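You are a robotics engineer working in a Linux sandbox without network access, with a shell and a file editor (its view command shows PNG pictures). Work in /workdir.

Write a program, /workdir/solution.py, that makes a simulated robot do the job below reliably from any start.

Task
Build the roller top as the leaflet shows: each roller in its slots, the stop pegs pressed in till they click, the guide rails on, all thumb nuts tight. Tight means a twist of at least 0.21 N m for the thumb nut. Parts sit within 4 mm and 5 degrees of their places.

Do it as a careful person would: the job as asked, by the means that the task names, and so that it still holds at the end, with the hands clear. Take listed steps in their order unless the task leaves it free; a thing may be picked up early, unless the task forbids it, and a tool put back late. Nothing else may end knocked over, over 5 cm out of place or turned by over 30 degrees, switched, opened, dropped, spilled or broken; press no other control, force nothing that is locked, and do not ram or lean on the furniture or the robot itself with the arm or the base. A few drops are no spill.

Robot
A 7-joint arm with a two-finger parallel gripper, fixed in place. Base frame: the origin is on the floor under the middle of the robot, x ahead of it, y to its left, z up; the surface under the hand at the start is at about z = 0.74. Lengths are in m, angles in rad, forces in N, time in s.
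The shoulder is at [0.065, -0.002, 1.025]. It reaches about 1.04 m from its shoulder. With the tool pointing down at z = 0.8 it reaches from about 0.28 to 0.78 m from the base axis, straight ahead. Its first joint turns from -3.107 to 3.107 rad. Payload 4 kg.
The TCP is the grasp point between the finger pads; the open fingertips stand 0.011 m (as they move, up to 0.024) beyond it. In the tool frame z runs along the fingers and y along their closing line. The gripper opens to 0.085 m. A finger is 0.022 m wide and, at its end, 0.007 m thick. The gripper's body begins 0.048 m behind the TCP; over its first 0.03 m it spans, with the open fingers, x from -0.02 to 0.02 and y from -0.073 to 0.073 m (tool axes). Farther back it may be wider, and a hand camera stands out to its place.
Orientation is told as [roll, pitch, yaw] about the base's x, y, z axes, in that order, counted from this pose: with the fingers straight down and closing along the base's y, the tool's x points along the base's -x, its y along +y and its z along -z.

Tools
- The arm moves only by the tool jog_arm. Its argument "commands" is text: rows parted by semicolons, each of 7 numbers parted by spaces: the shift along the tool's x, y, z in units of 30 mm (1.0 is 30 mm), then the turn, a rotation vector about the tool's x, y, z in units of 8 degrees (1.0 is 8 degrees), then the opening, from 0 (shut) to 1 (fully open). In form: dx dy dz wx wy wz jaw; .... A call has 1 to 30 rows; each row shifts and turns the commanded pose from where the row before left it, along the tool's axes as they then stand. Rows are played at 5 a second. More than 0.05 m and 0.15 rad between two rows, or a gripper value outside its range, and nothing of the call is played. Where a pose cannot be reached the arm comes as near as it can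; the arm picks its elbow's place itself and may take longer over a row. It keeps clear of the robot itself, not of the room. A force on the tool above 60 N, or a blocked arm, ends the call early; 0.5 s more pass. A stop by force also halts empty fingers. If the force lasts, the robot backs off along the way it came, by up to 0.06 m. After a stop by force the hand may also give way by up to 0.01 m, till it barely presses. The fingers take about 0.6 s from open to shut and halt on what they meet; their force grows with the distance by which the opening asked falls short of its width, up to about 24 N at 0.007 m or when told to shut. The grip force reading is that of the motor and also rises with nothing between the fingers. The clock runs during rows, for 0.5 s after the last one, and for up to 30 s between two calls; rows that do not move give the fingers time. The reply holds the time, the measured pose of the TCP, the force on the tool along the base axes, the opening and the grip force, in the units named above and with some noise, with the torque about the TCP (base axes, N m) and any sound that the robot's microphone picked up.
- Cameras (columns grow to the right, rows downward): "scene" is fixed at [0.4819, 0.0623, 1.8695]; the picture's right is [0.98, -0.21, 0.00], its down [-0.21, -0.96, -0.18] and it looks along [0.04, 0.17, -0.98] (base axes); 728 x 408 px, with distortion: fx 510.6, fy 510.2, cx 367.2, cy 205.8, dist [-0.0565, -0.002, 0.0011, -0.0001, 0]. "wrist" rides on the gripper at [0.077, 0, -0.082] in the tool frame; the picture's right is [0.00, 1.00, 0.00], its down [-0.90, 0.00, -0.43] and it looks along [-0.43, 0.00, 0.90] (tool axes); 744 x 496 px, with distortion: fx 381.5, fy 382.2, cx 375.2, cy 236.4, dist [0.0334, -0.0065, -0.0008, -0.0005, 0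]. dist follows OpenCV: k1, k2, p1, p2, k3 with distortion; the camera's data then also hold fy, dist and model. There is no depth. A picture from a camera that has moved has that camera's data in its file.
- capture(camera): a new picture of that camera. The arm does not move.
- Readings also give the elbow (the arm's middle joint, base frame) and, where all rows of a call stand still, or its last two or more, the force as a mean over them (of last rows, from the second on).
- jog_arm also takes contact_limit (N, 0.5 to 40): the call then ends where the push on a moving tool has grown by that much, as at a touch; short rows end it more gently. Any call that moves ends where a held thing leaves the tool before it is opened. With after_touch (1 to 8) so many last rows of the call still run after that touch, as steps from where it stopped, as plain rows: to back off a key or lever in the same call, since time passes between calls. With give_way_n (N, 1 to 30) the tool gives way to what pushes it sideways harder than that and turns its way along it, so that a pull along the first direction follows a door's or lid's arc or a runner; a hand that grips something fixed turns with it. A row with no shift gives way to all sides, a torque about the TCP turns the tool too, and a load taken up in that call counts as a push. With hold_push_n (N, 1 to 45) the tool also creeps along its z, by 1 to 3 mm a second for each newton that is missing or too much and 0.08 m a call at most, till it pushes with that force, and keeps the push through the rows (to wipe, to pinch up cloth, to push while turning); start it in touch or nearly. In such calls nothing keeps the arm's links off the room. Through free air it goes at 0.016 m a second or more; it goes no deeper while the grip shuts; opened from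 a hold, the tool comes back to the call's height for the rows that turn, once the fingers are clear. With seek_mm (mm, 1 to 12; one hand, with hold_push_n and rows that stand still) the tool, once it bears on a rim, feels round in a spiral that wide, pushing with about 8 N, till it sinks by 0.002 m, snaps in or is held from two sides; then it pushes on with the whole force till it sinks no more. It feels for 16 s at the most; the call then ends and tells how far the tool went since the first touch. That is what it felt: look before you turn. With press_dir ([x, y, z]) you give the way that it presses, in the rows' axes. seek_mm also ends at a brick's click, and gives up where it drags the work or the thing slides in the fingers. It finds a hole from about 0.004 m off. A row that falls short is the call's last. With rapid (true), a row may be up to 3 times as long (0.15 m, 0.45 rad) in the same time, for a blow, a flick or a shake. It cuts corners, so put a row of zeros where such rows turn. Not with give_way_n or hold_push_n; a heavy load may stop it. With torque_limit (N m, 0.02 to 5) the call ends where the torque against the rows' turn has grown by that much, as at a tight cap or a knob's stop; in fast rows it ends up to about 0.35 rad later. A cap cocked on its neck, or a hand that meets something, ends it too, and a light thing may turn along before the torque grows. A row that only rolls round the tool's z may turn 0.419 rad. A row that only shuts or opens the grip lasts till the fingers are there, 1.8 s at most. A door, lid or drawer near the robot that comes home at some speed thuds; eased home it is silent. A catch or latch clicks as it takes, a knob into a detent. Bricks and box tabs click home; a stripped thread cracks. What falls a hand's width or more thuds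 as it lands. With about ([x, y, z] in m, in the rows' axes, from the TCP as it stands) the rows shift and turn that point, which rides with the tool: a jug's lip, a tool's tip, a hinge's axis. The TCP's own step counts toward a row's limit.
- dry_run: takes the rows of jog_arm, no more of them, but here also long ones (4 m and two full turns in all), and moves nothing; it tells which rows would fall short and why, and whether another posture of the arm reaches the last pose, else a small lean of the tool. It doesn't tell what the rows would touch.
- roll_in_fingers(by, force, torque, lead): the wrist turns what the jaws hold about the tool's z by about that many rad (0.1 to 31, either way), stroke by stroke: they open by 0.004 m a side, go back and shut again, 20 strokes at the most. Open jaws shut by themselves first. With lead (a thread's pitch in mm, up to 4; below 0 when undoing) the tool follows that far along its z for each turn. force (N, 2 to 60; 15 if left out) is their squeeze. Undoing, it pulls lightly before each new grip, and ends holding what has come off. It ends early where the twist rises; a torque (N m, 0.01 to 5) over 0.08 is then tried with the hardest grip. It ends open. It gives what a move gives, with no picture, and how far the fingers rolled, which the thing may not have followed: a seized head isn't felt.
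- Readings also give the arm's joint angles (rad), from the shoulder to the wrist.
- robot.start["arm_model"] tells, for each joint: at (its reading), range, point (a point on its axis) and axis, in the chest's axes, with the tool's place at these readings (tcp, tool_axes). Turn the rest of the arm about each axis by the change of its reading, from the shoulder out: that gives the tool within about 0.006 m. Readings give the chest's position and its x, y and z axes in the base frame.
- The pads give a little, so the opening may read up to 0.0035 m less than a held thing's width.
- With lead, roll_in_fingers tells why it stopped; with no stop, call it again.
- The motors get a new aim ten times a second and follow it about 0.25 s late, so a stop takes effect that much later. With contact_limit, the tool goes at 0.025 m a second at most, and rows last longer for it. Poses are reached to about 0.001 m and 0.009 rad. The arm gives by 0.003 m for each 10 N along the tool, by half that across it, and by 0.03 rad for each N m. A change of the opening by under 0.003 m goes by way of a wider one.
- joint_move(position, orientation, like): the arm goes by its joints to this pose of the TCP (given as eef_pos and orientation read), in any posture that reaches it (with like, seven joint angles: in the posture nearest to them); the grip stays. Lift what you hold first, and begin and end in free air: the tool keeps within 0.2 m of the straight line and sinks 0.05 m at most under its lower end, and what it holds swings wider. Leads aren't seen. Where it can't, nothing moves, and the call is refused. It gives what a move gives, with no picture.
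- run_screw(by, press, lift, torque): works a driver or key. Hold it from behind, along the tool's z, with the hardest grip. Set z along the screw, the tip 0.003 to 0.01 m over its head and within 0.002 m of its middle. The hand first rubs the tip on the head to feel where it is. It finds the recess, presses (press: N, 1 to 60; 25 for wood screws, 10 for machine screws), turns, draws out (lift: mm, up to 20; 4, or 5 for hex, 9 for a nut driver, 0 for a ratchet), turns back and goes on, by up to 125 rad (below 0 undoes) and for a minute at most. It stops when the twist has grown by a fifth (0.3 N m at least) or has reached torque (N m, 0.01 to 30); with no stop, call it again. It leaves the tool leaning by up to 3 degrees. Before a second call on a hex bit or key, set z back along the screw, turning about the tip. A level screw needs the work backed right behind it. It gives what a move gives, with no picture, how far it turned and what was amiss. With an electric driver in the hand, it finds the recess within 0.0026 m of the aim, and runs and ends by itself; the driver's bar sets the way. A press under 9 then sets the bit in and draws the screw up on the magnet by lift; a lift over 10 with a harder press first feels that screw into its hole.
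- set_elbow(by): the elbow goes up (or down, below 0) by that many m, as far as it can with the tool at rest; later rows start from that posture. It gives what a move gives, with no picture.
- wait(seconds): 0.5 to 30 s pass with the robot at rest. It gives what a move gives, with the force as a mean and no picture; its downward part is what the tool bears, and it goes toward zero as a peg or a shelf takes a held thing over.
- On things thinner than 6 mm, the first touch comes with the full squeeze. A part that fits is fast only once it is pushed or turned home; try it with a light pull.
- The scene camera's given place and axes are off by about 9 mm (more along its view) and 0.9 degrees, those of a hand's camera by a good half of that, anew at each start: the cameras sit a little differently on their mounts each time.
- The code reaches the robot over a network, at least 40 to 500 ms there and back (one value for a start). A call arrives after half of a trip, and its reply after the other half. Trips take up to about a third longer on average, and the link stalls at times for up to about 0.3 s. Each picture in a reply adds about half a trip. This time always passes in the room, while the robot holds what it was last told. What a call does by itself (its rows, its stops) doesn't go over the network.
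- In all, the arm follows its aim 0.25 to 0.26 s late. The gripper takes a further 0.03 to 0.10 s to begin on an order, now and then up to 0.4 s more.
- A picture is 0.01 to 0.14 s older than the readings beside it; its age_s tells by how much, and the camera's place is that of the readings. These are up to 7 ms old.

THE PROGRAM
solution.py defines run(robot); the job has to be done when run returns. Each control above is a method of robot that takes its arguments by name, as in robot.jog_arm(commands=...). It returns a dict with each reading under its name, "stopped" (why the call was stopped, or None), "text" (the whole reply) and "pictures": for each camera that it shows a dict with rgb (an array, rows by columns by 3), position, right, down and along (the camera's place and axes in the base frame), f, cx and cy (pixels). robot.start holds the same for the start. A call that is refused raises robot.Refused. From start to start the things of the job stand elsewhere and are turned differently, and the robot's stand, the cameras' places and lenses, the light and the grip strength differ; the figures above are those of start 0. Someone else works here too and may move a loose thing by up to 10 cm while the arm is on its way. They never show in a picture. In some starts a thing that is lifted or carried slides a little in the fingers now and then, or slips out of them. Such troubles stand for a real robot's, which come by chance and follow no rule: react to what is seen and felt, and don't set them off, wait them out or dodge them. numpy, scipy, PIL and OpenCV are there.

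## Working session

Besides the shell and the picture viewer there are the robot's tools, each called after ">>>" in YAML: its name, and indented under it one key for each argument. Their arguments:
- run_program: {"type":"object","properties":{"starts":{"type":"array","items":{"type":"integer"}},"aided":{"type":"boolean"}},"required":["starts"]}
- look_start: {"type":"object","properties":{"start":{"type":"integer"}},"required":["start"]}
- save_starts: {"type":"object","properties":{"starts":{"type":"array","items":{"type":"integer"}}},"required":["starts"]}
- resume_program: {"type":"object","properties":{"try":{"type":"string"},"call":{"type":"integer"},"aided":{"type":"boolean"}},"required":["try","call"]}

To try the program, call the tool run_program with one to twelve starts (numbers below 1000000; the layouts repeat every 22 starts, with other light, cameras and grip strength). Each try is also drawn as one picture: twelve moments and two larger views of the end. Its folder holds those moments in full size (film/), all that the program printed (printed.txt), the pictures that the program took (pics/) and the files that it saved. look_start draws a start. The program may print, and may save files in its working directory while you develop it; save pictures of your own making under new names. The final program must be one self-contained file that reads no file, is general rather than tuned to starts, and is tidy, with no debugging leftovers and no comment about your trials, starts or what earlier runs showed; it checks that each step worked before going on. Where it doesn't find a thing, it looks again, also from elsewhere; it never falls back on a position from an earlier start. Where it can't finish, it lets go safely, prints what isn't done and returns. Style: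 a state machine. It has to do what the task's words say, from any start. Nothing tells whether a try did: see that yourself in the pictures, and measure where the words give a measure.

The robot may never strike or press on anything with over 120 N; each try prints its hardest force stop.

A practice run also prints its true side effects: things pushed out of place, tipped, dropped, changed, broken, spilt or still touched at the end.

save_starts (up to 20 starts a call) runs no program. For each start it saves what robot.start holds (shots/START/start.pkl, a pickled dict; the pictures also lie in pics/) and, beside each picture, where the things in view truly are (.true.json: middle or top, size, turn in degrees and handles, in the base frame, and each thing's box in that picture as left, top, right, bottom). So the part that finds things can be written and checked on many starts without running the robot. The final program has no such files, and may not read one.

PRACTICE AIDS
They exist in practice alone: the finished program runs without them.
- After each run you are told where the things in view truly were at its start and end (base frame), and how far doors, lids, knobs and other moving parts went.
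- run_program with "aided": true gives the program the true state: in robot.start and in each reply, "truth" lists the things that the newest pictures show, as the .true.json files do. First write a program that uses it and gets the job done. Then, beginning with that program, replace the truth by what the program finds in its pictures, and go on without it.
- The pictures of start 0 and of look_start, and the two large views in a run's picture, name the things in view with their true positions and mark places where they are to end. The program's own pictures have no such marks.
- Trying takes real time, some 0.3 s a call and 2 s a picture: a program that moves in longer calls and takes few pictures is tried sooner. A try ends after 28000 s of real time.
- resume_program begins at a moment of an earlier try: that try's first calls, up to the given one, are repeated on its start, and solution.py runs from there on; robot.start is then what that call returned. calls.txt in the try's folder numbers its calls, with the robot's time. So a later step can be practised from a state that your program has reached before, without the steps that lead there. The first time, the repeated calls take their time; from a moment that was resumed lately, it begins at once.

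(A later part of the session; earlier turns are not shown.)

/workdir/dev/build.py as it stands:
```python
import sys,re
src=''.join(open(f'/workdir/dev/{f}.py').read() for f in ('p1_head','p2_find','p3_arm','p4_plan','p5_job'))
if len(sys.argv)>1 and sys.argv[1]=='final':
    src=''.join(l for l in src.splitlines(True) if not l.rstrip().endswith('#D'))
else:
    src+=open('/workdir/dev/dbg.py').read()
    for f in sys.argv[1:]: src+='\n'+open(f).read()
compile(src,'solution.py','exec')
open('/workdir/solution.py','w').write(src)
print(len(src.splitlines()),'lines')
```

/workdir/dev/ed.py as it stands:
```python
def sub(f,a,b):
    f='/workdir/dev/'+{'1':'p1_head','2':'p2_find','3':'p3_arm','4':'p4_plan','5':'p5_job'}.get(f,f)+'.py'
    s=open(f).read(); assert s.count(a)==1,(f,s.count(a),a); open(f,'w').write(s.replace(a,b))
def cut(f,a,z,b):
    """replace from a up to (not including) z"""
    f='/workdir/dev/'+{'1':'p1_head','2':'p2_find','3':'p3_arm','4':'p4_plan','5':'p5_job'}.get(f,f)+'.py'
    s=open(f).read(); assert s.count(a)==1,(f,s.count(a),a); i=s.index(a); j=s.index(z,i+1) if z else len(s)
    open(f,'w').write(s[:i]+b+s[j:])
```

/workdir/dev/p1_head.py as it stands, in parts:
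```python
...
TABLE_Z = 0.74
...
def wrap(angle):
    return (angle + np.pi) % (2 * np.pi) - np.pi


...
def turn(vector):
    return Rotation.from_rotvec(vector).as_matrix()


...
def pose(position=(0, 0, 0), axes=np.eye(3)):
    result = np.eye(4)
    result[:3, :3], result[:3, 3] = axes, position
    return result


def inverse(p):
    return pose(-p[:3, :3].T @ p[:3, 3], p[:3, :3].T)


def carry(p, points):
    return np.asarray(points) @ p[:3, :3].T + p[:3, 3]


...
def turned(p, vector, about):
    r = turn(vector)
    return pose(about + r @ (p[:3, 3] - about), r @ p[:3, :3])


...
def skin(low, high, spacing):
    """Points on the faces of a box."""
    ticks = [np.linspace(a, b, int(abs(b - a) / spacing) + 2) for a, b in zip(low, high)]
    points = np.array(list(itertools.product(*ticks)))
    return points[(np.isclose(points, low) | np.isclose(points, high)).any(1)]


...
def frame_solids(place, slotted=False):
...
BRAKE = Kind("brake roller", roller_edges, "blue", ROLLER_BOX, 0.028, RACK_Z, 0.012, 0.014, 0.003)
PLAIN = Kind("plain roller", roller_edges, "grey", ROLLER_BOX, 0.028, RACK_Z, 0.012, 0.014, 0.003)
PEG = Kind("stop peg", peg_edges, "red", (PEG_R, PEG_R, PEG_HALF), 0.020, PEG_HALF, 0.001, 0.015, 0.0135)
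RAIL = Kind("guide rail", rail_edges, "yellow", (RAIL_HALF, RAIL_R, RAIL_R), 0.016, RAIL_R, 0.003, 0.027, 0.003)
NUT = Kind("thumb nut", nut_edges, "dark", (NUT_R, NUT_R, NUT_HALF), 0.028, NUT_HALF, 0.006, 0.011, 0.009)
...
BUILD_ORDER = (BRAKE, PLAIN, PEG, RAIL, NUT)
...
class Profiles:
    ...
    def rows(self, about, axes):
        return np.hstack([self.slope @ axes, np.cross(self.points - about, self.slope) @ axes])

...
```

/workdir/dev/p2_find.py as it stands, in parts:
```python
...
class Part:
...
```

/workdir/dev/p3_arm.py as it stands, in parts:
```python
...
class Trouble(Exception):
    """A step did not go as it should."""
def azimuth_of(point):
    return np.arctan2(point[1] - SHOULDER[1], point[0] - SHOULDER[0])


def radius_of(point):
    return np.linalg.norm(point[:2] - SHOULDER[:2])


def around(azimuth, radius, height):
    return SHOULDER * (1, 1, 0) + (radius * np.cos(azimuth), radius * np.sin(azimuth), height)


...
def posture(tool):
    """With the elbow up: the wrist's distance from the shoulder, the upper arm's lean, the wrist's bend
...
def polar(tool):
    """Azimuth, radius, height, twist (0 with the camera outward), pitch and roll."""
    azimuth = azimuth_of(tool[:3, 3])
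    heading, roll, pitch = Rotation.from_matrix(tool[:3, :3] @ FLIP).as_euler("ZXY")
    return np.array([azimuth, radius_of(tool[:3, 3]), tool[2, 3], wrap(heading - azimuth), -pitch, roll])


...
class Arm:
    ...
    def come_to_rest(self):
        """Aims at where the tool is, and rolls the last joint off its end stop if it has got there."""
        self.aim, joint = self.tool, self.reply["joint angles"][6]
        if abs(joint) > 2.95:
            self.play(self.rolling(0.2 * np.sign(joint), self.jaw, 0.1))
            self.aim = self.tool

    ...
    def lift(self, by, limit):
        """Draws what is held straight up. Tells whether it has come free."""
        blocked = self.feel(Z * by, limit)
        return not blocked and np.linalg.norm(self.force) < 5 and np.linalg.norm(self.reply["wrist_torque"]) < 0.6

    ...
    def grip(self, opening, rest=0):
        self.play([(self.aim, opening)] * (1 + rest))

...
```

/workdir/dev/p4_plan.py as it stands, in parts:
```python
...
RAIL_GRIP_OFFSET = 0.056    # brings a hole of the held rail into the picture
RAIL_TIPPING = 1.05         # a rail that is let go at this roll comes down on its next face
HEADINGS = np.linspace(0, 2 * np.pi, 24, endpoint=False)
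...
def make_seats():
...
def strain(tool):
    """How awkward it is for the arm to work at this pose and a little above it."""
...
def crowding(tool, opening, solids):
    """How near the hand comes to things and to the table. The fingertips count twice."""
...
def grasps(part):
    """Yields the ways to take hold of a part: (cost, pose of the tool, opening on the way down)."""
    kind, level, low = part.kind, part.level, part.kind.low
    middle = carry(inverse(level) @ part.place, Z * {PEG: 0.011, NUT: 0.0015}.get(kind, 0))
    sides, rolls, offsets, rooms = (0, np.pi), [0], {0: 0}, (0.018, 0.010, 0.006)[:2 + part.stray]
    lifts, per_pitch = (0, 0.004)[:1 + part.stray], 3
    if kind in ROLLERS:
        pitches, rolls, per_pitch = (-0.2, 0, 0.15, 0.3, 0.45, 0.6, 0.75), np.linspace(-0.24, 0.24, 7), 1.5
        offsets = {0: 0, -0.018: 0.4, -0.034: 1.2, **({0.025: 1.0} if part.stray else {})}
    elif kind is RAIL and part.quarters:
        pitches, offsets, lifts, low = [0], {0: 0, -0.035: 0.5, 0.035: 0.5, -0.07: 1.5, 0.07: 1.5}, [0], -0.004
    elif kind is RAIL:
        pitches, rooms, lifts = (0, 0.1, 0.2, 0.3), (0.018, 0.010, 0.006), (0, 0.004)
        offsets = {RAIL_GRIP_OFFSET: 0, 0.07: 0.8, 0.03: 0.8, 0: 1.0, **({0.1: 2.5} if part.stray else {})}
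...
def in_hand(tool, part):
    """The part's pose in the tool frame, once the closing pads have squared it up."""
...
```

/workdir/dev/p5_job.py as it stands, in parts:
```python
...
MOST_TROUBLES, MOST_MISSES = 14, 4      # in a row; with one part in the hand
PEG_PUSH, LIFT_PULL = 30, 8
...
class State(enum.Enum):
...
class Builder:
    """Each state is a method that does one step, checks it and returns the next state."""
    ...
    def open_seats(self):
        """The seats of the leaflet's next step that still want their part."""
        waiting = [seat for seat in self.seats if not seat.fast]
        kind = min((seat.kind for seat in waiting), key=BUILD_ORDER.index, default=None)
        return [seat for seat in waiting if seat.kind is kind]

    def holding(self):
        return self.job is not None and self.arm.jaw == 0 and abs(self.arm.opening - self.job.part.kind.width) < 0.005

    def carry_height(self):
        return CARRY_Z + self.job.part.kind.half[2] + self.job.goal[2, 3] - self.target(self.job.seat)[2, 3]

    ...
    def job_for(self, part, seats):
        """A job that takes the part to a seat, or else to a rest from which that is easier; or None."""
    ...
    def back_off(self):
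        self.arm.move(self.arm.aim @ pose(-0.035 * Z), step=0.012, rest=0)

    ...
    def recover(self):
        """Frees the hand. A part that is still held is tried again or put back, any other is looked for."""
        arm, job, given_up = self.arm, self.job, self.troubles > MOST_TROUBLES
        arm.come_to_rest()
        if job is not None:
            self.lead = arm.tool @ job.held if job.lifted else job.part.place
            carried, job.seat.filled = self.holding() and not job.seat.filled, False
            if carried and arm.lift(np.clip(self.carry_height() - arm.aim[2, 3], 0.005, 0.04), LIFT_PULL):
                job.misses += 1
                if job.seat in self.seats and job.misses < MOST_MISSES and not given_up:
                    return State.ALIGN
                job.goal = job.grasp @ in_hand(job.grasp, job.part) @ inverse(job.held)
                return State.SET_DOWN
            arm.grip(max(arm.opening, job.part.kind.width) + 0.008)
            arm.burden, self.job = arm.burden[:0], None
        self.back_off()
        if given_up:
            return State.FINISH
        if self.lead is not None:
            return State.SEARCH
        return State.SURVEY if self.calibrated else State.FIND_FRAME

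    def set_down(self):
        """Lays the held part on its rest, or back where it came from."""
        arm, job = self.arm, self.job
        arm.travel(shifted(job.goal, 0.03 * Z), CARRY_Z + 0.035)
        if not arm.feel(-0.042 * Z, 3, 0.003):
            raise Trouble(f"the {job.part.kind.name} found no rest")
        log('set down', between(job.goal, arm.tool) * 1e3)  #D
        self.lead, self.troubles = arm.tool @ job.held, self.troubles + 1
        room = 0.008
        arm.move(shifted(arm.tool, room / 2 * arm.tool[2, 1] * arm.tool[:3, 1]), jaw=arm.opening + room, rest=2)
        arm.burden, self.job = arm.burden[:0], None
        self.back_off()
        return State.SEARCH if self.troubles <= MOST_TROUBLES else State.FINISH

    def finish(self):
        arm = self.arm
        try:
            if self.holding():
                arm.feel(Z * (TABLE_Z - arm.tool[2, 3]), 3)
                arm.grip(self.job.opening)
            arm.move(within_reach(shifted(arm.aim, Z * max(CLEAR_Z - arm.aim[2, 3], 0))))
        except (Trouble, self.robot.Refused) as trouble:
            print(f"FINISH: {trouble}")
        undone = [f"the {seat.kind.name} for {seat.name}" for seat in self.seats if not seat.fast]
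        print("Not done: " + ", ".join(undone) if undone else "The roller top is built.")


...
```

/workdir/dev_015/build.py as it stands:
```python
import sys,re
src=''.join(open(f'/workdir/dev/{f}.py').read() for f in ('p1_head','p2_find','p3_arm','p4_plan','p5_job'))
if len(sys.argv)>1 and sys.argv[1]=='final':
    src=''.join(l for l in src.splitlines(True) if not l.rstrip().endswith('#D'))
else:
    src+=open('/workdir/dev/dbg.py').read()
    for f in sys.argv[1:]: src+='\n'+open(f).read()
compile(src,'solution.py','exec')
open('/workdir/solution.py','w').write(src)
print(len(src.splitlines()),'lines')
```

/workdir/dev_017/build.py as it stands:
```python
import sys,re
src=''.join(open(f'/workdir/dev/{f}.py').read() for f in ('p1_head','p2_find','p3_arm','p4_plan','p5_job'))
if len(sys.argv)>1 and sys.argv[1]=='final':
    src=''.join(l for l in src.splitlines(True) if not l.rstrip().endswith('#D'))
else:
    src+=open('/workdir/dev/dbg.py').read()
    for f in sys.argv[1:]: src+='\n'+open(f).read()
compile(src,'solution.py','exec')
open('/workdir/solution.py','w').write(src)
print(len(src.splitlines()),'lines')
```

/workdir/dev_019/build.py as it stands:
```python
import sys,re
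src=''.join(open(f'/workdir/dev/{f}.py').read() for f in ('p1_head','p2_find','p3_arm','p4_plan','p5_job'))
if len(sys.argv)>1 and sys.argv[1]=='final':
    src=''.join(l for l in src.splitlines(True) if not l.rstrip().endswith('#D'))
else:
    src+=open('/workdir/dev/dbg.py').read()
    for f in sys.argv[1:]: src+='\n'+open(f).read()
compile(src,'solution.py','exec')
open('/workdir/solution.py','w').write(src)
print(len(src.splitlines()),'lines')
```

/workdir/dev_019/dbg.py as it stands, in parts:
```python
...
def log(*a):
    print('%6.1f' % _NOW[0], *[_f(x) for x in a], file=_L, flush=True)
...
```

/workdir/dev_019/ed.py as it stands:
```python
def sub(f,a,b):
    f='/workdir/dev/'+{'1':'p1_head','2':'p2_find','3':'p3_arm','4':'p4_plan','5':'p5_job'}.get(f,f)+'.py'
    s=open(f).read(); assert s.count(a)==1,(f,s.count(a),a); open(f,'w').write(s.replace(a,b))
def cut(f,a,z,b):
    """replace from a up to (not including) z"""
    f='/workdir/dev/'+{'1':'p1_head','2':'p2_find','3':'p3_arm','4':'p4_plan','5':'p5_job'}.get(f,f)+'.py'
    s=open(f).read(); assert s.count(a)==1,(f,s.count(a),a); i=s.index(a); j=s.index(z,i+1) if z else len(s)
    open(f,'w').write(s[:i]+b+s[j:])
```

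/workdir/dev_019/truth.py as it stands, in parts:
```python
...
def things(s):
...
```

```bash
cd /workdir && cat dev/dbg.py dev/tl.py dev/truth.py && python3 - <<'E'
import sys; sys.path.insert(0,'dev')
from ed import *
cut('5','        arm, job, given_up = self.arm','    def set_down','''        arm, job, given_up = self.arm, self.job, self.troubles > MOST_TROUBLES
        arm.come_to_rest()
        if job is not None:
            last_seen = arm.tool @ job.held if job.lifted else job.part.place
            carried, job.seat.filled = self.holding() and not job.seat.filled, False
            if carried and arm.lift(np.clip(self.carry_height() - arm.aim[2, 3], 0.005, 0.04), LIFT_PULL):
                job.misses += 1
                if job.seat in self.seats and job.misses < MOST_MISSES and not given_up:
                    return State.ALIGN
                job.goal = job.grasp @ in_hand(job.grasp, job.part) @ inverse(job.held)
                return State.SET_DOWN
            arm.grip(max(arm.opening, job.part.kind.width) + 0.008)
            arm.burden, self.job, self.lead = arm.burden[:0], None, last_seen
        self.back_off()
        if given_up:
            return State.FINISH
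        if self.lead is not None:
            return State.SEARCH
        return State.SURVEY if self.calibrated else State.FIND_FRAME

''')
sub('5','arm.grip(self.job.opening)','arm.grip(arm.opening + 0.008)')
E
time python3 dev/t8.py 0 1 2 3 4 5 6 7 8 9 10 11 12 13 14 15 16 17 18 19 20 21
```

```text
# DEBUG
import pickle, time
_L = open('log.txt', 'w')
_NOW = [0.0]
def _f(x):
    if isinstance(x, (float, np.floating)): return '%.4g' % x if abs(x) < 1 else '%.2f' % x
    if isinstance(x, np.ndarray): return '[' + ' '.join(_f(v) for v in x.round(4).ravel()) + ']'
    if isinstance(x, (list, tuple)): return '(' + ' '.join(_f(v) for v in x) + ')'
    return str(x)
def log(*a):
    print('%6.1f' % _NOW[0], *[_f(x) for x in a], file=_L, flush=True)
def trace(arm, limits):
    r = arm.reply; _NOW[0] = r['time_s']
    log('      .', limits or '', np.array(r['eef_pos']), 'e', (between(arm.aim, arm.tool) * 1e3).round(1), 'F', arm.force.round(1), 'T', np.array(r['wrist_torque']), 'o', r['opening'], r['grasp_force'], r.get('heard', ''), (r['stopped'] or '')[:200])
_N = [0]
def keep(view, reply, builder):
    _N[0] += 1
    job = builder.job
    pickle.dump(dict(picture={k: v for k, v in view.picture.items() if k != 'rgb'}, png=cv2.imencode('.png', view.picture['rgb'][:, :, ::-1])[1], tool=view.tool, opening=view.opening,
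                     mount=builder.mount, tint=builder.tint, frame=builder.frame, truth=reply.get('truth'), held=job and job.held, kind=job and job.part.kind.name,
                     place=job and job.part.place, filled=[s.filled for s in builder.seats]), open('v%03d.pkl' % _N[0], 'wb'))
    log('picture', _N[0])
    _T[0] = reply.get('truth') or []
_T = [[]]
def near(kind, place):
    ts = [t for t in _T[0] if t['name'] == kind.name]
    if not ts: return ''
    t = min(ts, key=lambda t: np.linalg.norm(t['centre'] - place[:3, 3]))
    return 'true-est', ((t['centre'] - place[:3, 3]) * 1e3).round(1), t['yaw'], t.get('tilt')
exec(open('/workdir/dev/tv.py').read().split("if __name__")[0])
import re
def pics(run,state,group=False):
    out=[];cur=None
    for l in open(rd(run)+'/log.txt'):
        m=re.search(r'== (\w+)',l)
        if m:
            cur=m.group(1)
            if cur==state and group: out.append([])
        m=re.search(r'picture (\d+)',l)
        if m and cur==state: (out[-1] if group else out).append(int(m.group(1)))
    return out
def tframe(d):
    f=[t for t in d['truth'] if 'frame' in t['name']][0]; return pose((*f['centre'][:2],.74),turn(Z*np.radians(f['yaw'])))
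def runs(pat): return [r.split('/')[-1] for r in sorted(glob.glob('/workdir/runs/'+pat))]
import json,numpy as np
def things(s):
    T=[]
    for ss in (s,s+22):
        for c in ('scene','wrist'):
            try: W=json.load(open(f'/workdir/shots/{ss}/pics/000_{c}.true.json'))['things']
            except FileNotFoundError: continue
            for w in W:
                if not any(t['centre']==w['centre'] for t in T): T.append(w)
    return T
0 9 br r0.81 c2.0 t0.9 p0.60 r0.00 o46>t0.4 slot 4 h[-0. -0. 17.] | br r0.59 c1.5 t-0.1 p-0.00 r0.00 o46>t0.5 slot 7 h[ 0. -0. 12.] | pl r0.84 c4.4 t1.0 p0.60 r-0.16 o46>t0.5 slot 6 h[15.  0. 33.] | th r0.43 c1.5 t1.1 p0.30 r0.00 o46>t0.5 front left stud h[-0.  0. 21.]
1 9 br r0.65 c1.5 t-0.3 p0.00 r-0.00 o46>t0.3 slot 7 h[ 0.  0. 12.]
2 11 br r0.56 c1.6 t-0.1 p-0.00 r0.00 o46>t0.5 slot 7 h[ 0.  0. 12.] | pl r0.77 c1.3 t0.8 p0.30 r0.00 o46>t0.5 slot 6 h[ 0.  0. 15.] | gu r0.42 c1.6 t1.9 p0.00 r-0.00 o26>t1.8 left wall h[-56.   0.  21.]
3 12 br r0.62 c1.5 t0.1 p-0.00 r0.00 o46>t0.4 slot 7 h[ 0.  0. 12.] | pl r0.78 c1.7 t0.7 p0.30 r0.00 o46>t0.3 slot 6 h[17.  0. 20.]
4 11 br r0.61 c1.6 t-0.5 p-0.00 r-0.00 o46>t0.2 slot 7 h[ 0.  0. 12.] | gu r0.36 c1.3 t1.5 p-0.00 r-0.00 o34>t1.4 right wall h[-56.   0.  21.]
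5 12 br r0.52 c1.5 t0.1 p0.00 r0.00 o46>t0.4 slot 7 h[ 0.  0. 12.] | gu r0.39 c3.1 t-1.0 p0.00 r0.00 o22>t-1.3 left wall h[-56.   0.  25.]
6 9 br r0.61 c1.5 t0.1 p0.00 r0.00 o46>t0.5 slot 7 h[ 0.  0. 12.] | pl r0.77 c1.5 t0.9 p0.45 r-0.00 o46>t0.5 slot 6 h[-0.  0. 16.]
7 12 br r0.52 c1.7 t-0.6 p-0.00 r-0.00 o46>t0.4 slot 7 h[ 0.  0. 12.] | gu r0.33 c1.5 t-1.2 p0.00 r0.00 o34>t-1.3 right wall h[-56.   0.  21.] | th r0.27 c1.3 t1.1 p-0.20 r0.00 o46>t1.5 rear right stud h[ 0.  0. 20.]
8 9 br r0.79 c2.9 t1.1 p0.45 r-0.08 o46>t0.3 slot 4 h[ 0. -0. 18.] | br r0.64 c1.5 t-0.3 p-0.00 r0.00 o46>t0.5 slot 7 h[ 0.  0. 12.] | pl r0.83 c5.5 t1.2 p0.45 r-0.24 o46>t0.4 slot 6 h[16.  0. 31.]
9 11 br r0.66 c1.5 t-0.4 p-0.00 r-0.00 o46>t0.3 slot 7 h[ 0.  0. 12.]
10 10 br r0.70 c1.5 t-0.2 p-0.00 r0.00 o46>t0.4 slot 7 h[ 0.  0. 12.]
11 13 br r0.76 c1.5 t1.0 p0.30 r0.00 o46>t0.2 slot 4 h[ 0.  0. 15.] | br r0.52 c1.5 t-0.1 p-0.00 r0.00 o46>t0.4 slot 7 h[ 0.  0. 12.] | pl r0.80 c3.9 t1.1 p0.60 r-0.08 o46>t0.3 slot 6 h[ 0.  0. 20.] | gu r0.39 c1.3 t-0.9 p0.00 r-0.00 o34>t-1.2 right wall h[-56.   0.  21.]
12 10 br r0.68 c1.5 t0.7 p0.00 r0.00 o46>t0.4 slot 7 h[ 0.  0. 12.]
13 9 br r0.63 c1.5 t-0.3 p-0.00 r-0.00 o46>t0.3 slot 7 h[ 0.  0. 12.] | gu r0.49 c2.8 t-1.3 p0.30 r0.00 o34>t-1.4 left wall h[-29.   0.  15.] | th r0.84 c1.8 t0.1 p0.40 r0.00 o46>t-1.0 front left stud h[-1.  0. 22.]
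14 12 br r0.53 c1.6 t-0.5 p-0.00 r-0.00 o46>t0.4 slot 7 h[ 0.  0. 12.] | gu r0.33 c1.5 t-1.0 p-0.00 r0.00 o34>t-1.2 right wall h[-56.   0.  21.]
15 9 br r0.66 c1.5 t-0.2 p-0.00 r0.00 o46>t0.5 slot 7 h[ 0.  0. 12.]
16 9 br r0.54 c1.5 t-0.4 p-0.00 r-0.00 o46>t0.4 slot 7 h[ 0.  0. 12.] | st r0.87 c2.0 t0.0 p0.50 r0.00 o38>t-0.4 left hole h[-5. -0. 26.]
17 9 br r0.60 c1.6 t-0.6 p-0.00 r-0.00 o46>t0.5 slot 7 h[ 0.  0. 12.] | pl r0.81 c3.1 t1.0 p0.75 r0.00 o46>t0.4 slot 6 h[ 0.  0. 18.]
18 12 br r0.60 c1.5 t-0.3 p-0.00 r-0.00 o46>t0.5 slot 7 h[ 0.  0. 12.]
19 14 br r0.57 c1.5 t-0.3 p-0.00 r0.00 o46>t-0.2 slot 7 h[ 0.  0. 12.] | gu r0.30 c1.6 t-1.5 p0.10 r-0.00 o34>t-1.5 left wall h[-56.   0.  16.]
20 10 br r0.65 c1.5 t-0.2 p-0.00 r-0.00 o46>t0.3 slot 7 h[ 0.  0. 12.] | st r0.83 c1.5 t0.0 p0.40 r0.00 o38>t-0.2 left hole h[-4.  0. 25.]
21 9 br r0.65 c1.5 t-0.0 p-0.00 r0.00 o46>t0.4 slot 7 h[ 0.  0. 12.] | pl r0.81 c1.6 t0.7 p0.45 r0.00 o46>t0.4 slot 6 h[-0. -0. 16.]
real	3m52.855s
user	3m52.216s
sys	0m0.204s
```

```bash
cd /workdir && cat > dev/t18.py <<'E'
import sys; sys.path.insert(0,'/workdir/dev')
for f in ('p1_head','p2_find','p3_arm','p4_plan','p5_job'): exec(''.join(l for l in open(f'/workdir/dev/{f}.py') if not l.rstrip().endswith('#D')))
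from truth import things
import time
class Far:
    def distance(self,p): return np.ones(np.shape(p)[:-1])
rng=np.random.default_rng(int(sys.argv[1]))
for trial in range(int(sys.argv[2])):
    s=int(rng.integers(22))
    T=things(s); f=[t for t in T if 'frame' in t['name']][0]; F=pose((*f['centre'][:2],.74),turn(Z*np.radians(f['yaw'])))
    for kind,q in ((PEG,1),(NUT,1),(NUT,2),(RAIL,1),(RAIL,0),(PLAIN,0)):
        b=Builder.__new__(Builder); b.frame=F; b.seats=make_seats(); b.leaflet=[]; b.wood=b.things=Far(); b.shunned=[]; b.parts=[]
        for x in b.seats:
            if BUILD_ORDER.index(x.kind)<BUILD_ORDER.index(kind): x.filled=x.fast=True
        while True:
            yaw=rng.uniform(0,6.28); c=around(azimuth_of(F[:3,3])+rng.uniform(-.9,.9),rng.uniform(.33,.78),0)
            axes=turn(Z*yaw)@turn(Y*-np.pi/2*q*(not kind.long))
            c[2]=TABLE_Z+np.abs(axes[2])@kind.half
            P=pose(c,axes)
            pts=carry(P,skin(-np.array(kind.half),kind.half,.01))
            if min(so.distance(pts).min() for so in frame_solids(F))>.002: break
        part=Part(kind,P,quarters=q,stray=True); b.parts=[part]
        t0=time.time(); j=b.job_for(part,b.open_seats()); dt=time.time()-t0
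        room=min(so.distance(pts).min() for so in frame_solids(F))
        head='%2d %-12s q%d r%.2f yaw%5.2f room%3.0f %4.1fs '%(s,kind.name,q,radius_of(c),wrap(yaw-azimuth_of(c)),room*1e3,dt)
        if j is None: print(head,'NONE'); continue
        a=polar(j.grasp); g=polar(j.goal); end=j.goal@j.held
        print(head,'c%.1f t%.1f p%.2f r%.2f o%d h%s > %s r%.2f t%.1f p%.2f r%.2f endz %.2f toll %.1f'%(j.cost,a[3],a[4],a[5],j.opening*1e3,(j.held[:3,3]*1e3).round(),j.seat.name,g[1],g[3],g[4],g[5],end[2,2],j.seat.toll))
E
python3 dev/t18.py 1 6
```

```text
10 stop peg     q1 r0.76 yaw-0.40 room239  2.9s  c1.6 t-0.4 p0.75 r-0.00 o38 h[ 1. -0. 23.] > the table r0.60 t-1.3 p-0.82 r0.00 endz 1.00 toll 0.0
10 thumb nut    q1 r0.34 yaw 1.75 room169 11.6s  c1.2 t1.8 p0.90 r-0.00 o46 h[ 1.  0. 19.] > the table r0.42 t1.8 p-0.67 r0.00 endz 1.00 toll 0.0
10 thumb nut    q2 r0.48 yaw-2.35 room 30 12.1s  c3.0 t-1.8 p-0.75 r-0.00 o46 h[ 6.  0. 19.] > the table r0.42 t-1.6 p0.82 r0.00 endz 0.00 toll 0.0
10 guide rail   q1 r0.46 yaw 0.47 room 92  0.9s  c7.7 t0.5 p-0.00 r0.00 o34 h[ 0.  0. 28.] > the table r0.60 t-0.0 p-0.00 r0.00 endz 1.00 toll 5.0
10 guide rail   q0 r0.76 yaw 1.46 room268  0.7s  NONE
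10 plain roller q0 r0.45 yaw-2.53 room 11  1.0s  c0.5 t0.6 p-0.00 r0.00 o46 h[ 0.  0. 12.] > slot 2 r0.60 t0.0 p-0.00 r0.00 endz 1.00 toll 0.0
11 stop peg     q1 r0.56 yaw-0.27 room258  4.3s  c5.6 t-0.3 p-0.15 r0.00 o38 h[11.  0. 15.] > the table r0.60 t-1.6 p-0.15 r0.00 endz 0.00 toll 5.0
11 thumb nut    q1 r0.68 yaw 0.07 room 49  3.7s  c5.7 t0.1 p-0.00 r0.00 o46 h[ 2. -0. 11.] > the table r0.60 t1.6 p-0.00 r0.00 endz 0.00 toll 5.1
11 thumb nut    q2 r0.35 yaw 2.67 room181 13.8s  c2.5 t1.6 p-0.75 r-0.00 o46 h[ 6.  0. 19.] > the table r0.54 t1.6 p0.82 r0.00 endz -0.00 toll 0.1
11 guide rail   q1 r0.60 yaw 2.96 room152  1.5s  c7.6 t-0.2 p-0.00 r0.00 o34 h[ 0. -0. 28.] > the table r0.60 t-0.5 p-0.00 r0.00 endz 1.00 toll 5.0
11 guide rail   q0 r0.56 yaw 0.59 room 33  0.7s  c1.6 t0.5 p-0.00 r0.00 o34 h[-56.   0.  21.] > the left wall r0.62 t1.7 p-0.00 r0.00 endz 1.00 toll 0.0
11 plain roller q0 r0.40 yaw 2.32 room 21  1.1s  c0.6 t-0.8 p-0.00 r-0.00 o46 h[ 0.  0. 12.] > slot 1 r0.54 t-0.1 p-0.00 r0.00 endz 1.00 toll 0.0
11 stop peg     q1 r0.42 yaw-2.94 room 79  4.9s  c1.7 t0.2 p-0.75 r0.00 o38 h[-1.  0. 23.] > the table r0.59 t0.8 p0.82 r0.00 endz 1.00 toll 0.1
11 thumb nut    q1 r0.37 yaw-1.12 room180 11.3s  c1.1 t-1.2 p0.90 r0.00 o46 h[ 1.  0. 19.] > the table r0.55 t-1.0 p-0.67 r0.00 endz 1.00 toll 0.1
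11 thumb nut    q2 r0.72 yaw-1.99 room235  6.7s  c2.4 t-2.0 p-0.75 r-0.00 o46 h[ 6.  0. 19.] > the table r0.60 t-1.6 p0.82 r-0.00 endz 0.00 toll 0.0
11 guide rail   q1 r0.33 yaw 2.94 room 70  0.9s  c7.9 t-0.2 p0.00 r-0.00 o34 h[ 0.  0. 28.] > the table r0.54 t-0.5 p-0.00 r0.00 endz 1.00 toll 5.1
11 guide rail   q0 r0.71 yaw-3.06 room 17  0.4s  c1.9 t0.1 p0.20 r-0.00 o34 h[-55.   0.  12.] > the left wall r0.64 t-1.3 p0.20 r0.00 endz 1.00 toll 0.0
11 plain roller q0 r0.62 yaw 1.85 room 56  1.2s  c0.7 t-1.3 p-0.00 r0.00 o46 h[ 0.  0. 12.] > slot 1 r0.54 t-0.1 p-0.00 r0.00 endz 1.00 toll 0.0
18 stop peg     q1 r0.40 yaw-2.53 room229  7.4s  c1.7 t0.6 p-0.75 r0.00 o38 h[-1.  0. 23.] > the table r0.53 t0.8 p0.82 r-0.00 endz 1.00 toll 0.0
18 thumb nut    q1 r0.52 yaw 1.85 room195 13.2s  c1.1 t1.9 p0.90 r0.00 o46 h[ 1.  0. 19.] > the table r0.60 t1.8 p-0.67 r-0.00 endz 1.00 toll 0.0
18 thumb nut    q2 r0.63 yaw-2.19 room308 10.8s  c2.4 t1.5 p-0.75 r0.00 o46 h[ 6. -0. 19.] > the table r0.60 t1.6 p0.82 r0.00 endz 0.00 toll 0.0
18 guide rail   q1 r0.73 yaw-1.57 room103  1.0s  NONE
18 guide rail   q0 r0.68 yaw-2.15 room 67  0.6s  c1.4 t0.9 p0.00 r0.00 o34 h[-56.   0.  21.] > the left wall r0.65 t1.8 p-0.00 r0.00 endz 1.00 toll 0.0
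18 plain roller q0 r0.36 yaw 0.27 room152  1.4s  c0.7 t0.3 p-0.00 r0.00 o46 h[ 0.  0. 12.] > slot 2 r0.57 t0.1 p-0.00 r0.00 endz 1.00 toll 0.0
16 stop peg     q1 r0.47 yaw 0.80 room 65 10.9s  c1.5 t0.8 p0.75 r0.00 o38 h[ 1.  0. 23.] > the table r0.43 t0.8 p-0.82 r0.00 endz 1.00 toll 0.1
16 thumb nut    q1 r0.51 yaw-1.82 room161 11.2s  c1.1 t-1.9 p0.90 r0.00 o46 h[ 1.  0. 19.] > the table r0.60 t-1.8 p-0.67 r0.00 endz 1.00 toll 0.0
16 thumb nut    q2 r0.52 yaw 0.01 room 83 13.5s  c2.4 t-1.5 p-0.75 r0.00 o46 h[ 6.  0. 19.] > the table r0.60 t-1.6 p0.82 r-0.00 endz 0.00 toll 0.1
16 guide rail   q1 r0.69 yaw-1.53 room  2  1.4s  c9.3 t1.5 p0.00 r0.00 o34 h[-70.   0.  28.] > the table r0.43 t1.4 p-0.00 r0.00 endz 1.00 toll 5.1
16 guide rail   q0 r0.42 yaw 1.61 room 89  0.4s  c1.0 t-1.4 p-0.00 r0.00 o34 h[-56.  -0.  21.] > the left wall r0.70 t-1.3 p-0.00 r0.00 endz 1.00 toll 0.0
16 plain roller q0 r0.45 yaw-0.02 room114  1.4s  c0.5 t-0.0 p0.00 r0.00 o46 h[ 0.  0. 12.] > slot 1 r0.60 t-0.0 p-0.00 r0.00 endz 1.00 toll 0.0
18 stop peg     q1 r0.67 yaw 0.43 room 84  5.9s  c2.0 t0.4 p0.75 r-0.00 o38 h[ 1.  0. 23.] > the table r0.60 t1.3 p-0.82 r-0.00 endz 1.00 toll 0.0
18 thumb nut    q1 r0.50 yaw-1.70 room206 15.1s  c1.1 t-1.7 p0.90 r0.00 o46 h[ 1.  0. 19.] > the table r0.60 t-1.6 p-0.67 r0.00 endz 1.00 toll 0.0
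18 thumb nut    q2 r0.66 yaw 2.60 room184  9.6s  c2.4 t-1.6 p-0.75 r0.00 o46 h[ 6.  0. 19.] > the table r0.60 t-1.6 p0.82 r0.00 endz 0.00 toll 0.0
18 guide rail   q1 r0.50 yaw 1.92 room 11  1.7s  c8.5 t-1.2 p0.00 r-0.00 o22 h[ 0.  0. 28.] > the table r0.42 t-1.0 p-0.00 r0.00 endz 1.00 toll 5.0
18 guide rail   q0 r0.46 yaw 0.76 room 13  0.6s  c1.5 t0.7 p-0.00 r-0.00 o34 h[-56.   0.  21.] > the left wall r0.65 t1.8 p-0.00 r0.00 endz 1.00 toll 0.0
18 plain roller q0 r0.69 yaw-1.14 room 90  1.7s  c0.7 t-1.1 p0.00 r-0.00 o46 h[ 0.  0. 12.] > slot 1 r0.57 t0.1 p-0.00 r0.00 endz 1.00 toll 0.0
```

```bash
cd /workdir && cat > dev/t19.py <<'E'
import sys; sys.path.insert(0,'/workdir/dev')
for f in ('p1_head','p2_find','p3_arm','p4_plan','p5_job'): exec(''.join(l for l in open(f'/workdir/dev/{f}.py') if not l.rstrip().endswith('#D')))
for RAIL_TIPPING in (0.9,0.95,1.0,1.05):
  print(RAIL_TIPPING)
  for r in (0.42,0.54):
    for yaw in (0,0.5,1.0,1.57):
        c=around(0,0.5,TABLE_Z+.008); part=Part(RAIL,pose(c),quarters=1,stray=True)
        cost,tool,op=min(grasps(part),key=lambda g:g[0]); held=in_hand(tool,part)
        out=[]
        for sign in (-1,1):
            axes=turn(sign*X*RAIL_TIPPING); tg=pose(around(0,r,TABLE_Z),turn(Z*yaw))@pose(Z*(np.abs(axes[2])@RAIL.half+.003),axes)
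            for a in (0,np.pi):
                t=turned(tg,Z*a,tg[:3,3])@inverse(held)
                out.append('%.1f+%.1f (%.2f b%.2f t%.1f)'%(strain(t),crowding(t,.019,[]),posture(t)[0],posture(t)[2],polar(t)[3]))
        print('  ',r,yaw,out)
E
python3 dev/t19.py
```

```text
0.9
   0.42 0 ['0.5+0.0 (0.50 b1.05 t-0.1)', 'inf+0.0 (0.50 b1.05 t-3.1)', '0.5+0.0 (0.50 b1.05 t0.1)', 'inf+0.0 (0.50 b1.05 t3.1)']
   0.42 0.5 ['0.5+0.0 (0.38 b0.32 t0.5)', 'inf+0.0 (0.60 b1.51 t-2.6)', '0.5+0.0 (0.60 b1.51 t0.5)', 'inf+0.0 (0.38 b0.32 t-2.7)']
   0.42 1.0 ['inf+0.0 (0.25 b-0.77 t1.0)', '0.6+0.0 (0.66 b1.82 t-2.1)', '0.6+0.0 (0.66 b1.82 t1.0)', 'inf+0.0 (0.25 b-0.77 t-2.2)']
   0.42 1.57 ['inf+0.0 (0.17 b-1.77 t1.6)', '0.6+0.0 (0.69 b1.96 t-1.6)', '0.6+0.0 (0.69 b1.96 t1.6)', 'inf+0.0 (0.17 b-1.77 t-1.6)']
   0.54 0 ['0.5+0.0 (0.60 b1.26 t-0.0)', 'inf+0.0 (0.60 b1.26 t-3.1)', '0.5+0.0 (0.60 b1.26 t0.0)', 'inf+0.0 (0.60 b1.26 t3.1)']
   0.54 0.5 ['0.5+0.0 (0.48 b0.41 t0.5)', 'inf+0.0 (0.71 b1.92 t-2.6)', '0.5+0.0 (0.71 b1.92 t0.5)', 'inf+0.0 (0.48 b0.41 t-2.7)']
   0.54 1.0 ['2.2+0.0 (0.35 b-0.56 t1.0)', 'inf+0.0 (0.78 b2.35 t-2.1)', 'inf+0.0 (0.78 b2.35 t1.0)', 'inf+0.0 (0.35 b-0.56 t-2.2)']
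   0.54 1.57 ['inf+0.0 (0.28 b-1.11 t1.6)', 'inf+0.0 (0.81 b2.39 t-1.6)', 'inf+0.0 (0.81 b2.39 t1.6)', 'inf+0.0 (0.28 b-1.11 t-1.6)']
0.95
   0.42 0 ['0.8+0.0 (0.51 b1.10 t-0.1)', 'inf+0.0 (0.51 b1.10 t-3.1)', '0.8+0.0 (0.51 b1.10 t0.1)', 'inf+0.0 (0.51 b1.10 t3.1)']
   0.42 0.5 ['0.8+0.0 (0.38 b0.36 t0.5)', 'inf+0.0 (0.61 b1.57 t-2.6)', '0.8+0.0 (0.61 b1.57 t0.5)', 'inf+0.0 (0.38 b0.36 t-2.7)']
   0.42 1.0 ['inf+0.0 (0.25 b-0.83 t1.0)', '0.9+0.0 (0.67 b1.89 t-2.1)', '0.8+0.0 (0.67 b1.89 t1.0)', 'inf+0.0 (0.25 b-0.83 t-2.2)']
   0.42 1.57 ['inf+0.0 (0.16 b-1.95 t1.6)', '0.8+0.0 (0.70 b2.04 t-1.6)', '0.8+0.0 (0.70 b2.04 t1.6)', 'inf+0.0 (0.16 b-1.95 t-1.6)']
   0.54 0 ['0.8+0.0 (0.61 b1.32 t-0.0)', 'inf+0.0 (0.61 b1.32 t-3.1)', '0.8+0.0 (0.61 b1.32 t0.0)', 'inf+0.0 (0.61 b1.32 t3.1)']
   0.54 0.5 ['0.8+0.0 (0.48 b0.42 t0.5)', 'inf+0.0 (0.72 b2.02 t-2.6)', '0.8+0.0 (0.72 b2.02 t0.5)', 'inf+0.0 (0.48 b0.42 t-2.7)']
   0.54 1.0 ['3.3+0.0 (0.35 b-0.64 t1.0)', 'inf+0.0 (0.79 b2.39 t-2.1)', 'inf+0.0 (0.79 b2.39 t1.0)', 'inf+0.0 (0.35 b-0.64 t-2.2)']
   0.54 1.57 ['inf+0.0 (0.28 b-1.24 t1.6)', 'inf+0.0 (0.82 b2.43 t-1.6)', 'inf+0.0 (0.82 b2.43 t1.6)', 'inf+0.0 (0.28 b-1.24 t-1.6)']
1.0
   0.42 0 ['1.0+0.3 (0.51 b1.16 t-0.1)', 'inf+0.3 (0.51 b1.16 t-3.1)', '1.0+0.3 (0.51 b1.16 t0.1)', 'inf+0.3 (0.51 b1.16 t3.1)']
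   0.42 0.5 ['1.0+0.3 (0.39 b0.40 t0.5)', 'inf+0.3 (0.62 b1.64 t-2.6)', '1.0+0.3 (0.62 b1.64 t0.5)', 'inf+0.3 (0.39 b0.40 t-2.7)']
   0.42 1.0 ['inf+0.3 (0.25 b-0.87 t1.0)', '1.1+0.3 (0.68 b1.97 t-2.1)', '1.1+0.3 (0.68 b1.97 t1.0)', 'inf+0.3 (0.25 b-0.87 t-2.2)']
   0.42 1.57 ['inf+0.3 (0.16 b-2.11 t1.6)', '1.1+0.3 (0.71 b2.14 t-1.6)', '1.1+0.3 (0.71 b2.14 t1.6)', 'inf+0.3 (0.16 b-2.11 t-1.6)']
   0.54 0 ['1.0+0.3 (0.62 b1.37 t-0.0)', 'inf+0.3 (0.62 b1.37 t-3.1)', '1.0+0.3 (0.62 b1.37 t0.0)', 'inf+0.3 (0.62 b1.37 t3.1)']
   0.54 0.5 ['1.0+0.3 (0.48 b0.43 t0.5)', 'inf+0.3 (0.73 b2.13 t-2.6)', '1.2+0.3 (0.73 b2.13 t0.5)', 'inf+0.3 (0.48 b0.43 t-2.7)']
   0.54 1.0 ['4.4+0.3 (0.35 b-0.72 t1.0)', 'inf+0.3 (0.80 b2.43 t-2.1)', 'inf+0.3 (0.80 b2.43 t1.0)', 'inf+0.3 (0.35 b-0.72 t-2.2)']
   0.54 1.57 ['inf+0.3 (0.27 b-1.36 t1.6)', 'inf+0.3 (0.83 b2.46 t-1.6)', 'inf+0.3 (0.83 b2.46 t1.6)', 'inf+0.3 (0.27 b-1.36 t-1.6)']
1.05
   0.42 0 ['1.3+inf (0.52 b1.22 t-0.1)', 'inf+inf (0.52 b1.22 t-3.1)', '1.3+inf (0.52 b1.22 t0.1)', 'inf+inf (0.52 b1.22 t3.1)']
   0.42 0.5 ['1.3+inf (0.39 b0.45 t0.4)', 'inf+inf (0.62 b1.70 t-2.6)', '1.3+inf (0.62 b1.70 t0.5)', 'inf+inf (0.39 b0.45 t-2.7)']
   0.42 1.0 ['inf+inf (0.26 b-0.91 t1.0)', '1.4+inf (0.69 b2.05 t-2.1)', '1.3+inf (0.69 b2.05 t1.0)', 'inf+inf (0.26 b-0.91 t-2.2)']
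   0.42 1.57 ['inf+inf (0.16 b-2.25 t1.6)', '1.4+inf (0.72 b2.24 t-1.6)', '1.4+inf (0.72 b2.24 t1.6)', 'inf+inf (0.16 b-2.25 t-1.6)']
   0.54 0 ['1.3+inf (0.62 b1.44 t-0.0)', 'inf+inf (0.62 b1.44 t-3.1)', '1.3+inf (0.62 b1.44 t0.0)', 'inf+inf (0.62 b1.44 t3.1)']
   0.54 0.5 ['1.3+inf (0.49 b0.45 t0.5)', 'inf+inf (0.73 b2.29 t-2.6)', 'inf+inf (0.73 b2.29 t0.5)', 'inf+inf (0.49 b0.45 t-2.7)']
   0.54 1.0 ['5.5+inf (0.35 b-0.80 t1.0)', 'inf+inf (0.81 b2.46 t-2.1)', 'inf+inf (0.81 b2.46 t1.0)', 'inf+inf (0.35 b-0.80 t-2.2)']
   0.54 1.57 ['inf+inf (0.27 b-1.48 t1.6)', 'inf+inf (0.84 b2.50 t-1.6)', 'inf+inf (0.84 b2.50 t1.6)', 'inf+inf (0.27 b-1.48 t-1.6)']
```

```bash
cd /workdir && python3 - <<'E'
import sys; sys.path.insert(0,'dev')
from ed import *
sub('4','RAIL_TIPPING = 1.05 ','RAIL_TIPPING = 0.95 ')
sub('4','''    sides, rolls, offsets, rooms = (0, np.pi), [0], {0: 0}, (0.018, 0.010, 0.006)[:2 + part.stray]
''','''    sides, offsets, rooms = (0, np.pi), {0: 0}, (0.018, 0.010, 0.006)[:2 + part.stray]
    rolls = np.linspace(-0.24, 0.24, 5) if kind is RAIL and part.stray else [0]
''')
E
python3 dev/t18.py 1 6 | grep guide
cat > dev/x_inject.py <<'E'
_align = Builder.align
_cnt = {}
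def _drop_align(self):
    arm, job, kind = self.arm, self.job, self.job.part.kind
    if not hasattr(self, '_rng'):
        self._rng = np.random.default_rng(int(abs(self.frame[0, 3]) * 1e6))
        self._when = {k: set(self._rng.permutation(n)[:m] + 1) for k, n, m in _WHICH(self._rng)}
    if not job.part.stray and not job.misses:
        _cnt[kind] = _cnt.get(kind, 0) + 1
    if job.part.stray or job.misses or _cnt[kind] not in self._when.get(kind, ()):
        return _align(self)
    play, frac = arm.play, self._rng.uniform(0.0, 1.0) ** 1.5
    def broken(rows, **limits):
        arm.play = play
        k = max(int(frac * (len(rows) - 3)), 1)
        play(rows[:k] + [(p, kind.width + 0.006) for p, _ in rows[k:k + 3]])
        play([(arm.aim, 0)] * 2)
        log('DROPPED', kind.name, frac, (arm.tool @ job.held)[:3, 3], carry(inverse(self.frame), (arm.tool @ job.held)[:3, 3]), arm.opening)
        print('injected drop of', kind.name)
        raise Trouble('injected')
    arm.play = broken
    return _align(self)
Builder.align = _drop_align
E
cat > dev/x_all.py <<'E'
def _WHICH(rng): return [(BRAKE, 2, 1) if rng.random() < 0.3 else (PLAIN, 5, 1), (PEG, 2, 1), (RAIL, 2, 1), (NUT, 4, 1)]
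E
python3 dev/build.py
```

```text
10 guide rail   q1 r0.46 yaw 0.47 room 92  1.3s  c3.4 t0.5 p-0.00 r0.00 o34 h[ 0.  0. 28.] > the table r0.60 t-0.0 p-0.00 r-0.95 endz 0.58 toll 0.0
10 guide rail   q0 r0.76 yaw 1.46 room268  0.6s  c2.7 t-1.6 p0.00 r0.12 o34 h[-56.  -0.  24.] > the left wall r0.70 t-1.3 p-0.00 r0.00 endz 1.00 toll 0.0
11 guide rail   q1 r0.60 yaw 2.96 room152  0.7s  c3.3 t-0.2 p-0.00 r0.00 o34 h[ 0. -0. 28.] > the table r0.59 t-0.5 p0.00 r0.95 endz 0.58 toll 0.0
11 guide rail   q0 r0.56 yaw 0.59 room 33  1.1s  c1.6 t0.5 p-0.00 r0.00 o34 h[-56.   0.  21.] > the left wall r0.62 t1.7 p-0.00 r0.00 endz 1.00 toll 0.0
11 guide rail   q1 r0.33 yaw 2.94 room 70  0.9s  c3.6 t-0.2 p0.00 r-0.00 o34 h[ 0.  0. 28.] > the table r0.53 t-0.5 p-0.00 r0.95 endz 0.58 toll 0.1
11 guide rail   q0 r0.71 yaw-3.06 room 17  0.9s  c1.9 t0.1 p0.20 r-0.00 o34 h[-55.   0.  12.] > the left wall r0.64 t-1.3 p0.20 r0.00 endz 1.00 toll 0.0
18 guide rail   q1 r0.73 yaw-1.57 room103  1.2s  c5.5 t-1.6 p-0.00 r0.12 o34 h[ 0.  0. 31.] > the table r0.59 t-0.5 p0.00 r0.95 endz 0.58 toll 0.0
18 guide rail   q0 r0.68 yaw-2.15 room 67  0.9s  c1.4 t0.9 p0.00 r0.00 o34 h[-56.   0.  21.] > the left wall r0.65 t1.8 p-0.00 r0.00 endz 1.00 toll 0.0
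16 guide rail   q1 r0.69 yaw-1.53 room  2  1.6s  c5.4 t-1.6 p0.00 r-0.00 o34 h[70.  0. 28.] > the table r0.43 t-0.6 p-0.00 r-0.95 endz 0.58 toll 0.1
16 guide rail   q0 r0.42 yaw 1.61 room 89  1.2s  c1.0 t-1.4 p-0.00 r0.00 o34 h[-56.  -0.  21.] > the left wall r0.70 t-1.3 p-0.00 r0.00 endz 1.00 toll 0.0
18 guide rail   q1 r0.50 yaw 1.92 room 11  1.5s  c4.2 t-1.2 p0.00 r-0.00 o22 h[ 0.  0. 28.] > the table r0.44 t-1.1 p0.00 r-0.95 endz 0.58 toll 0.1
18 guide rail   q0 r0.46 yaw 0.76 room 13  1.5s  c1.5 t0.7 p-0.00 r-0.00 o34 h[-56.   0.  21.] > the left wall r0.65 t1.8 p-0.00 r0.00 endz 1.00 toll 0.0
1872 lines
```

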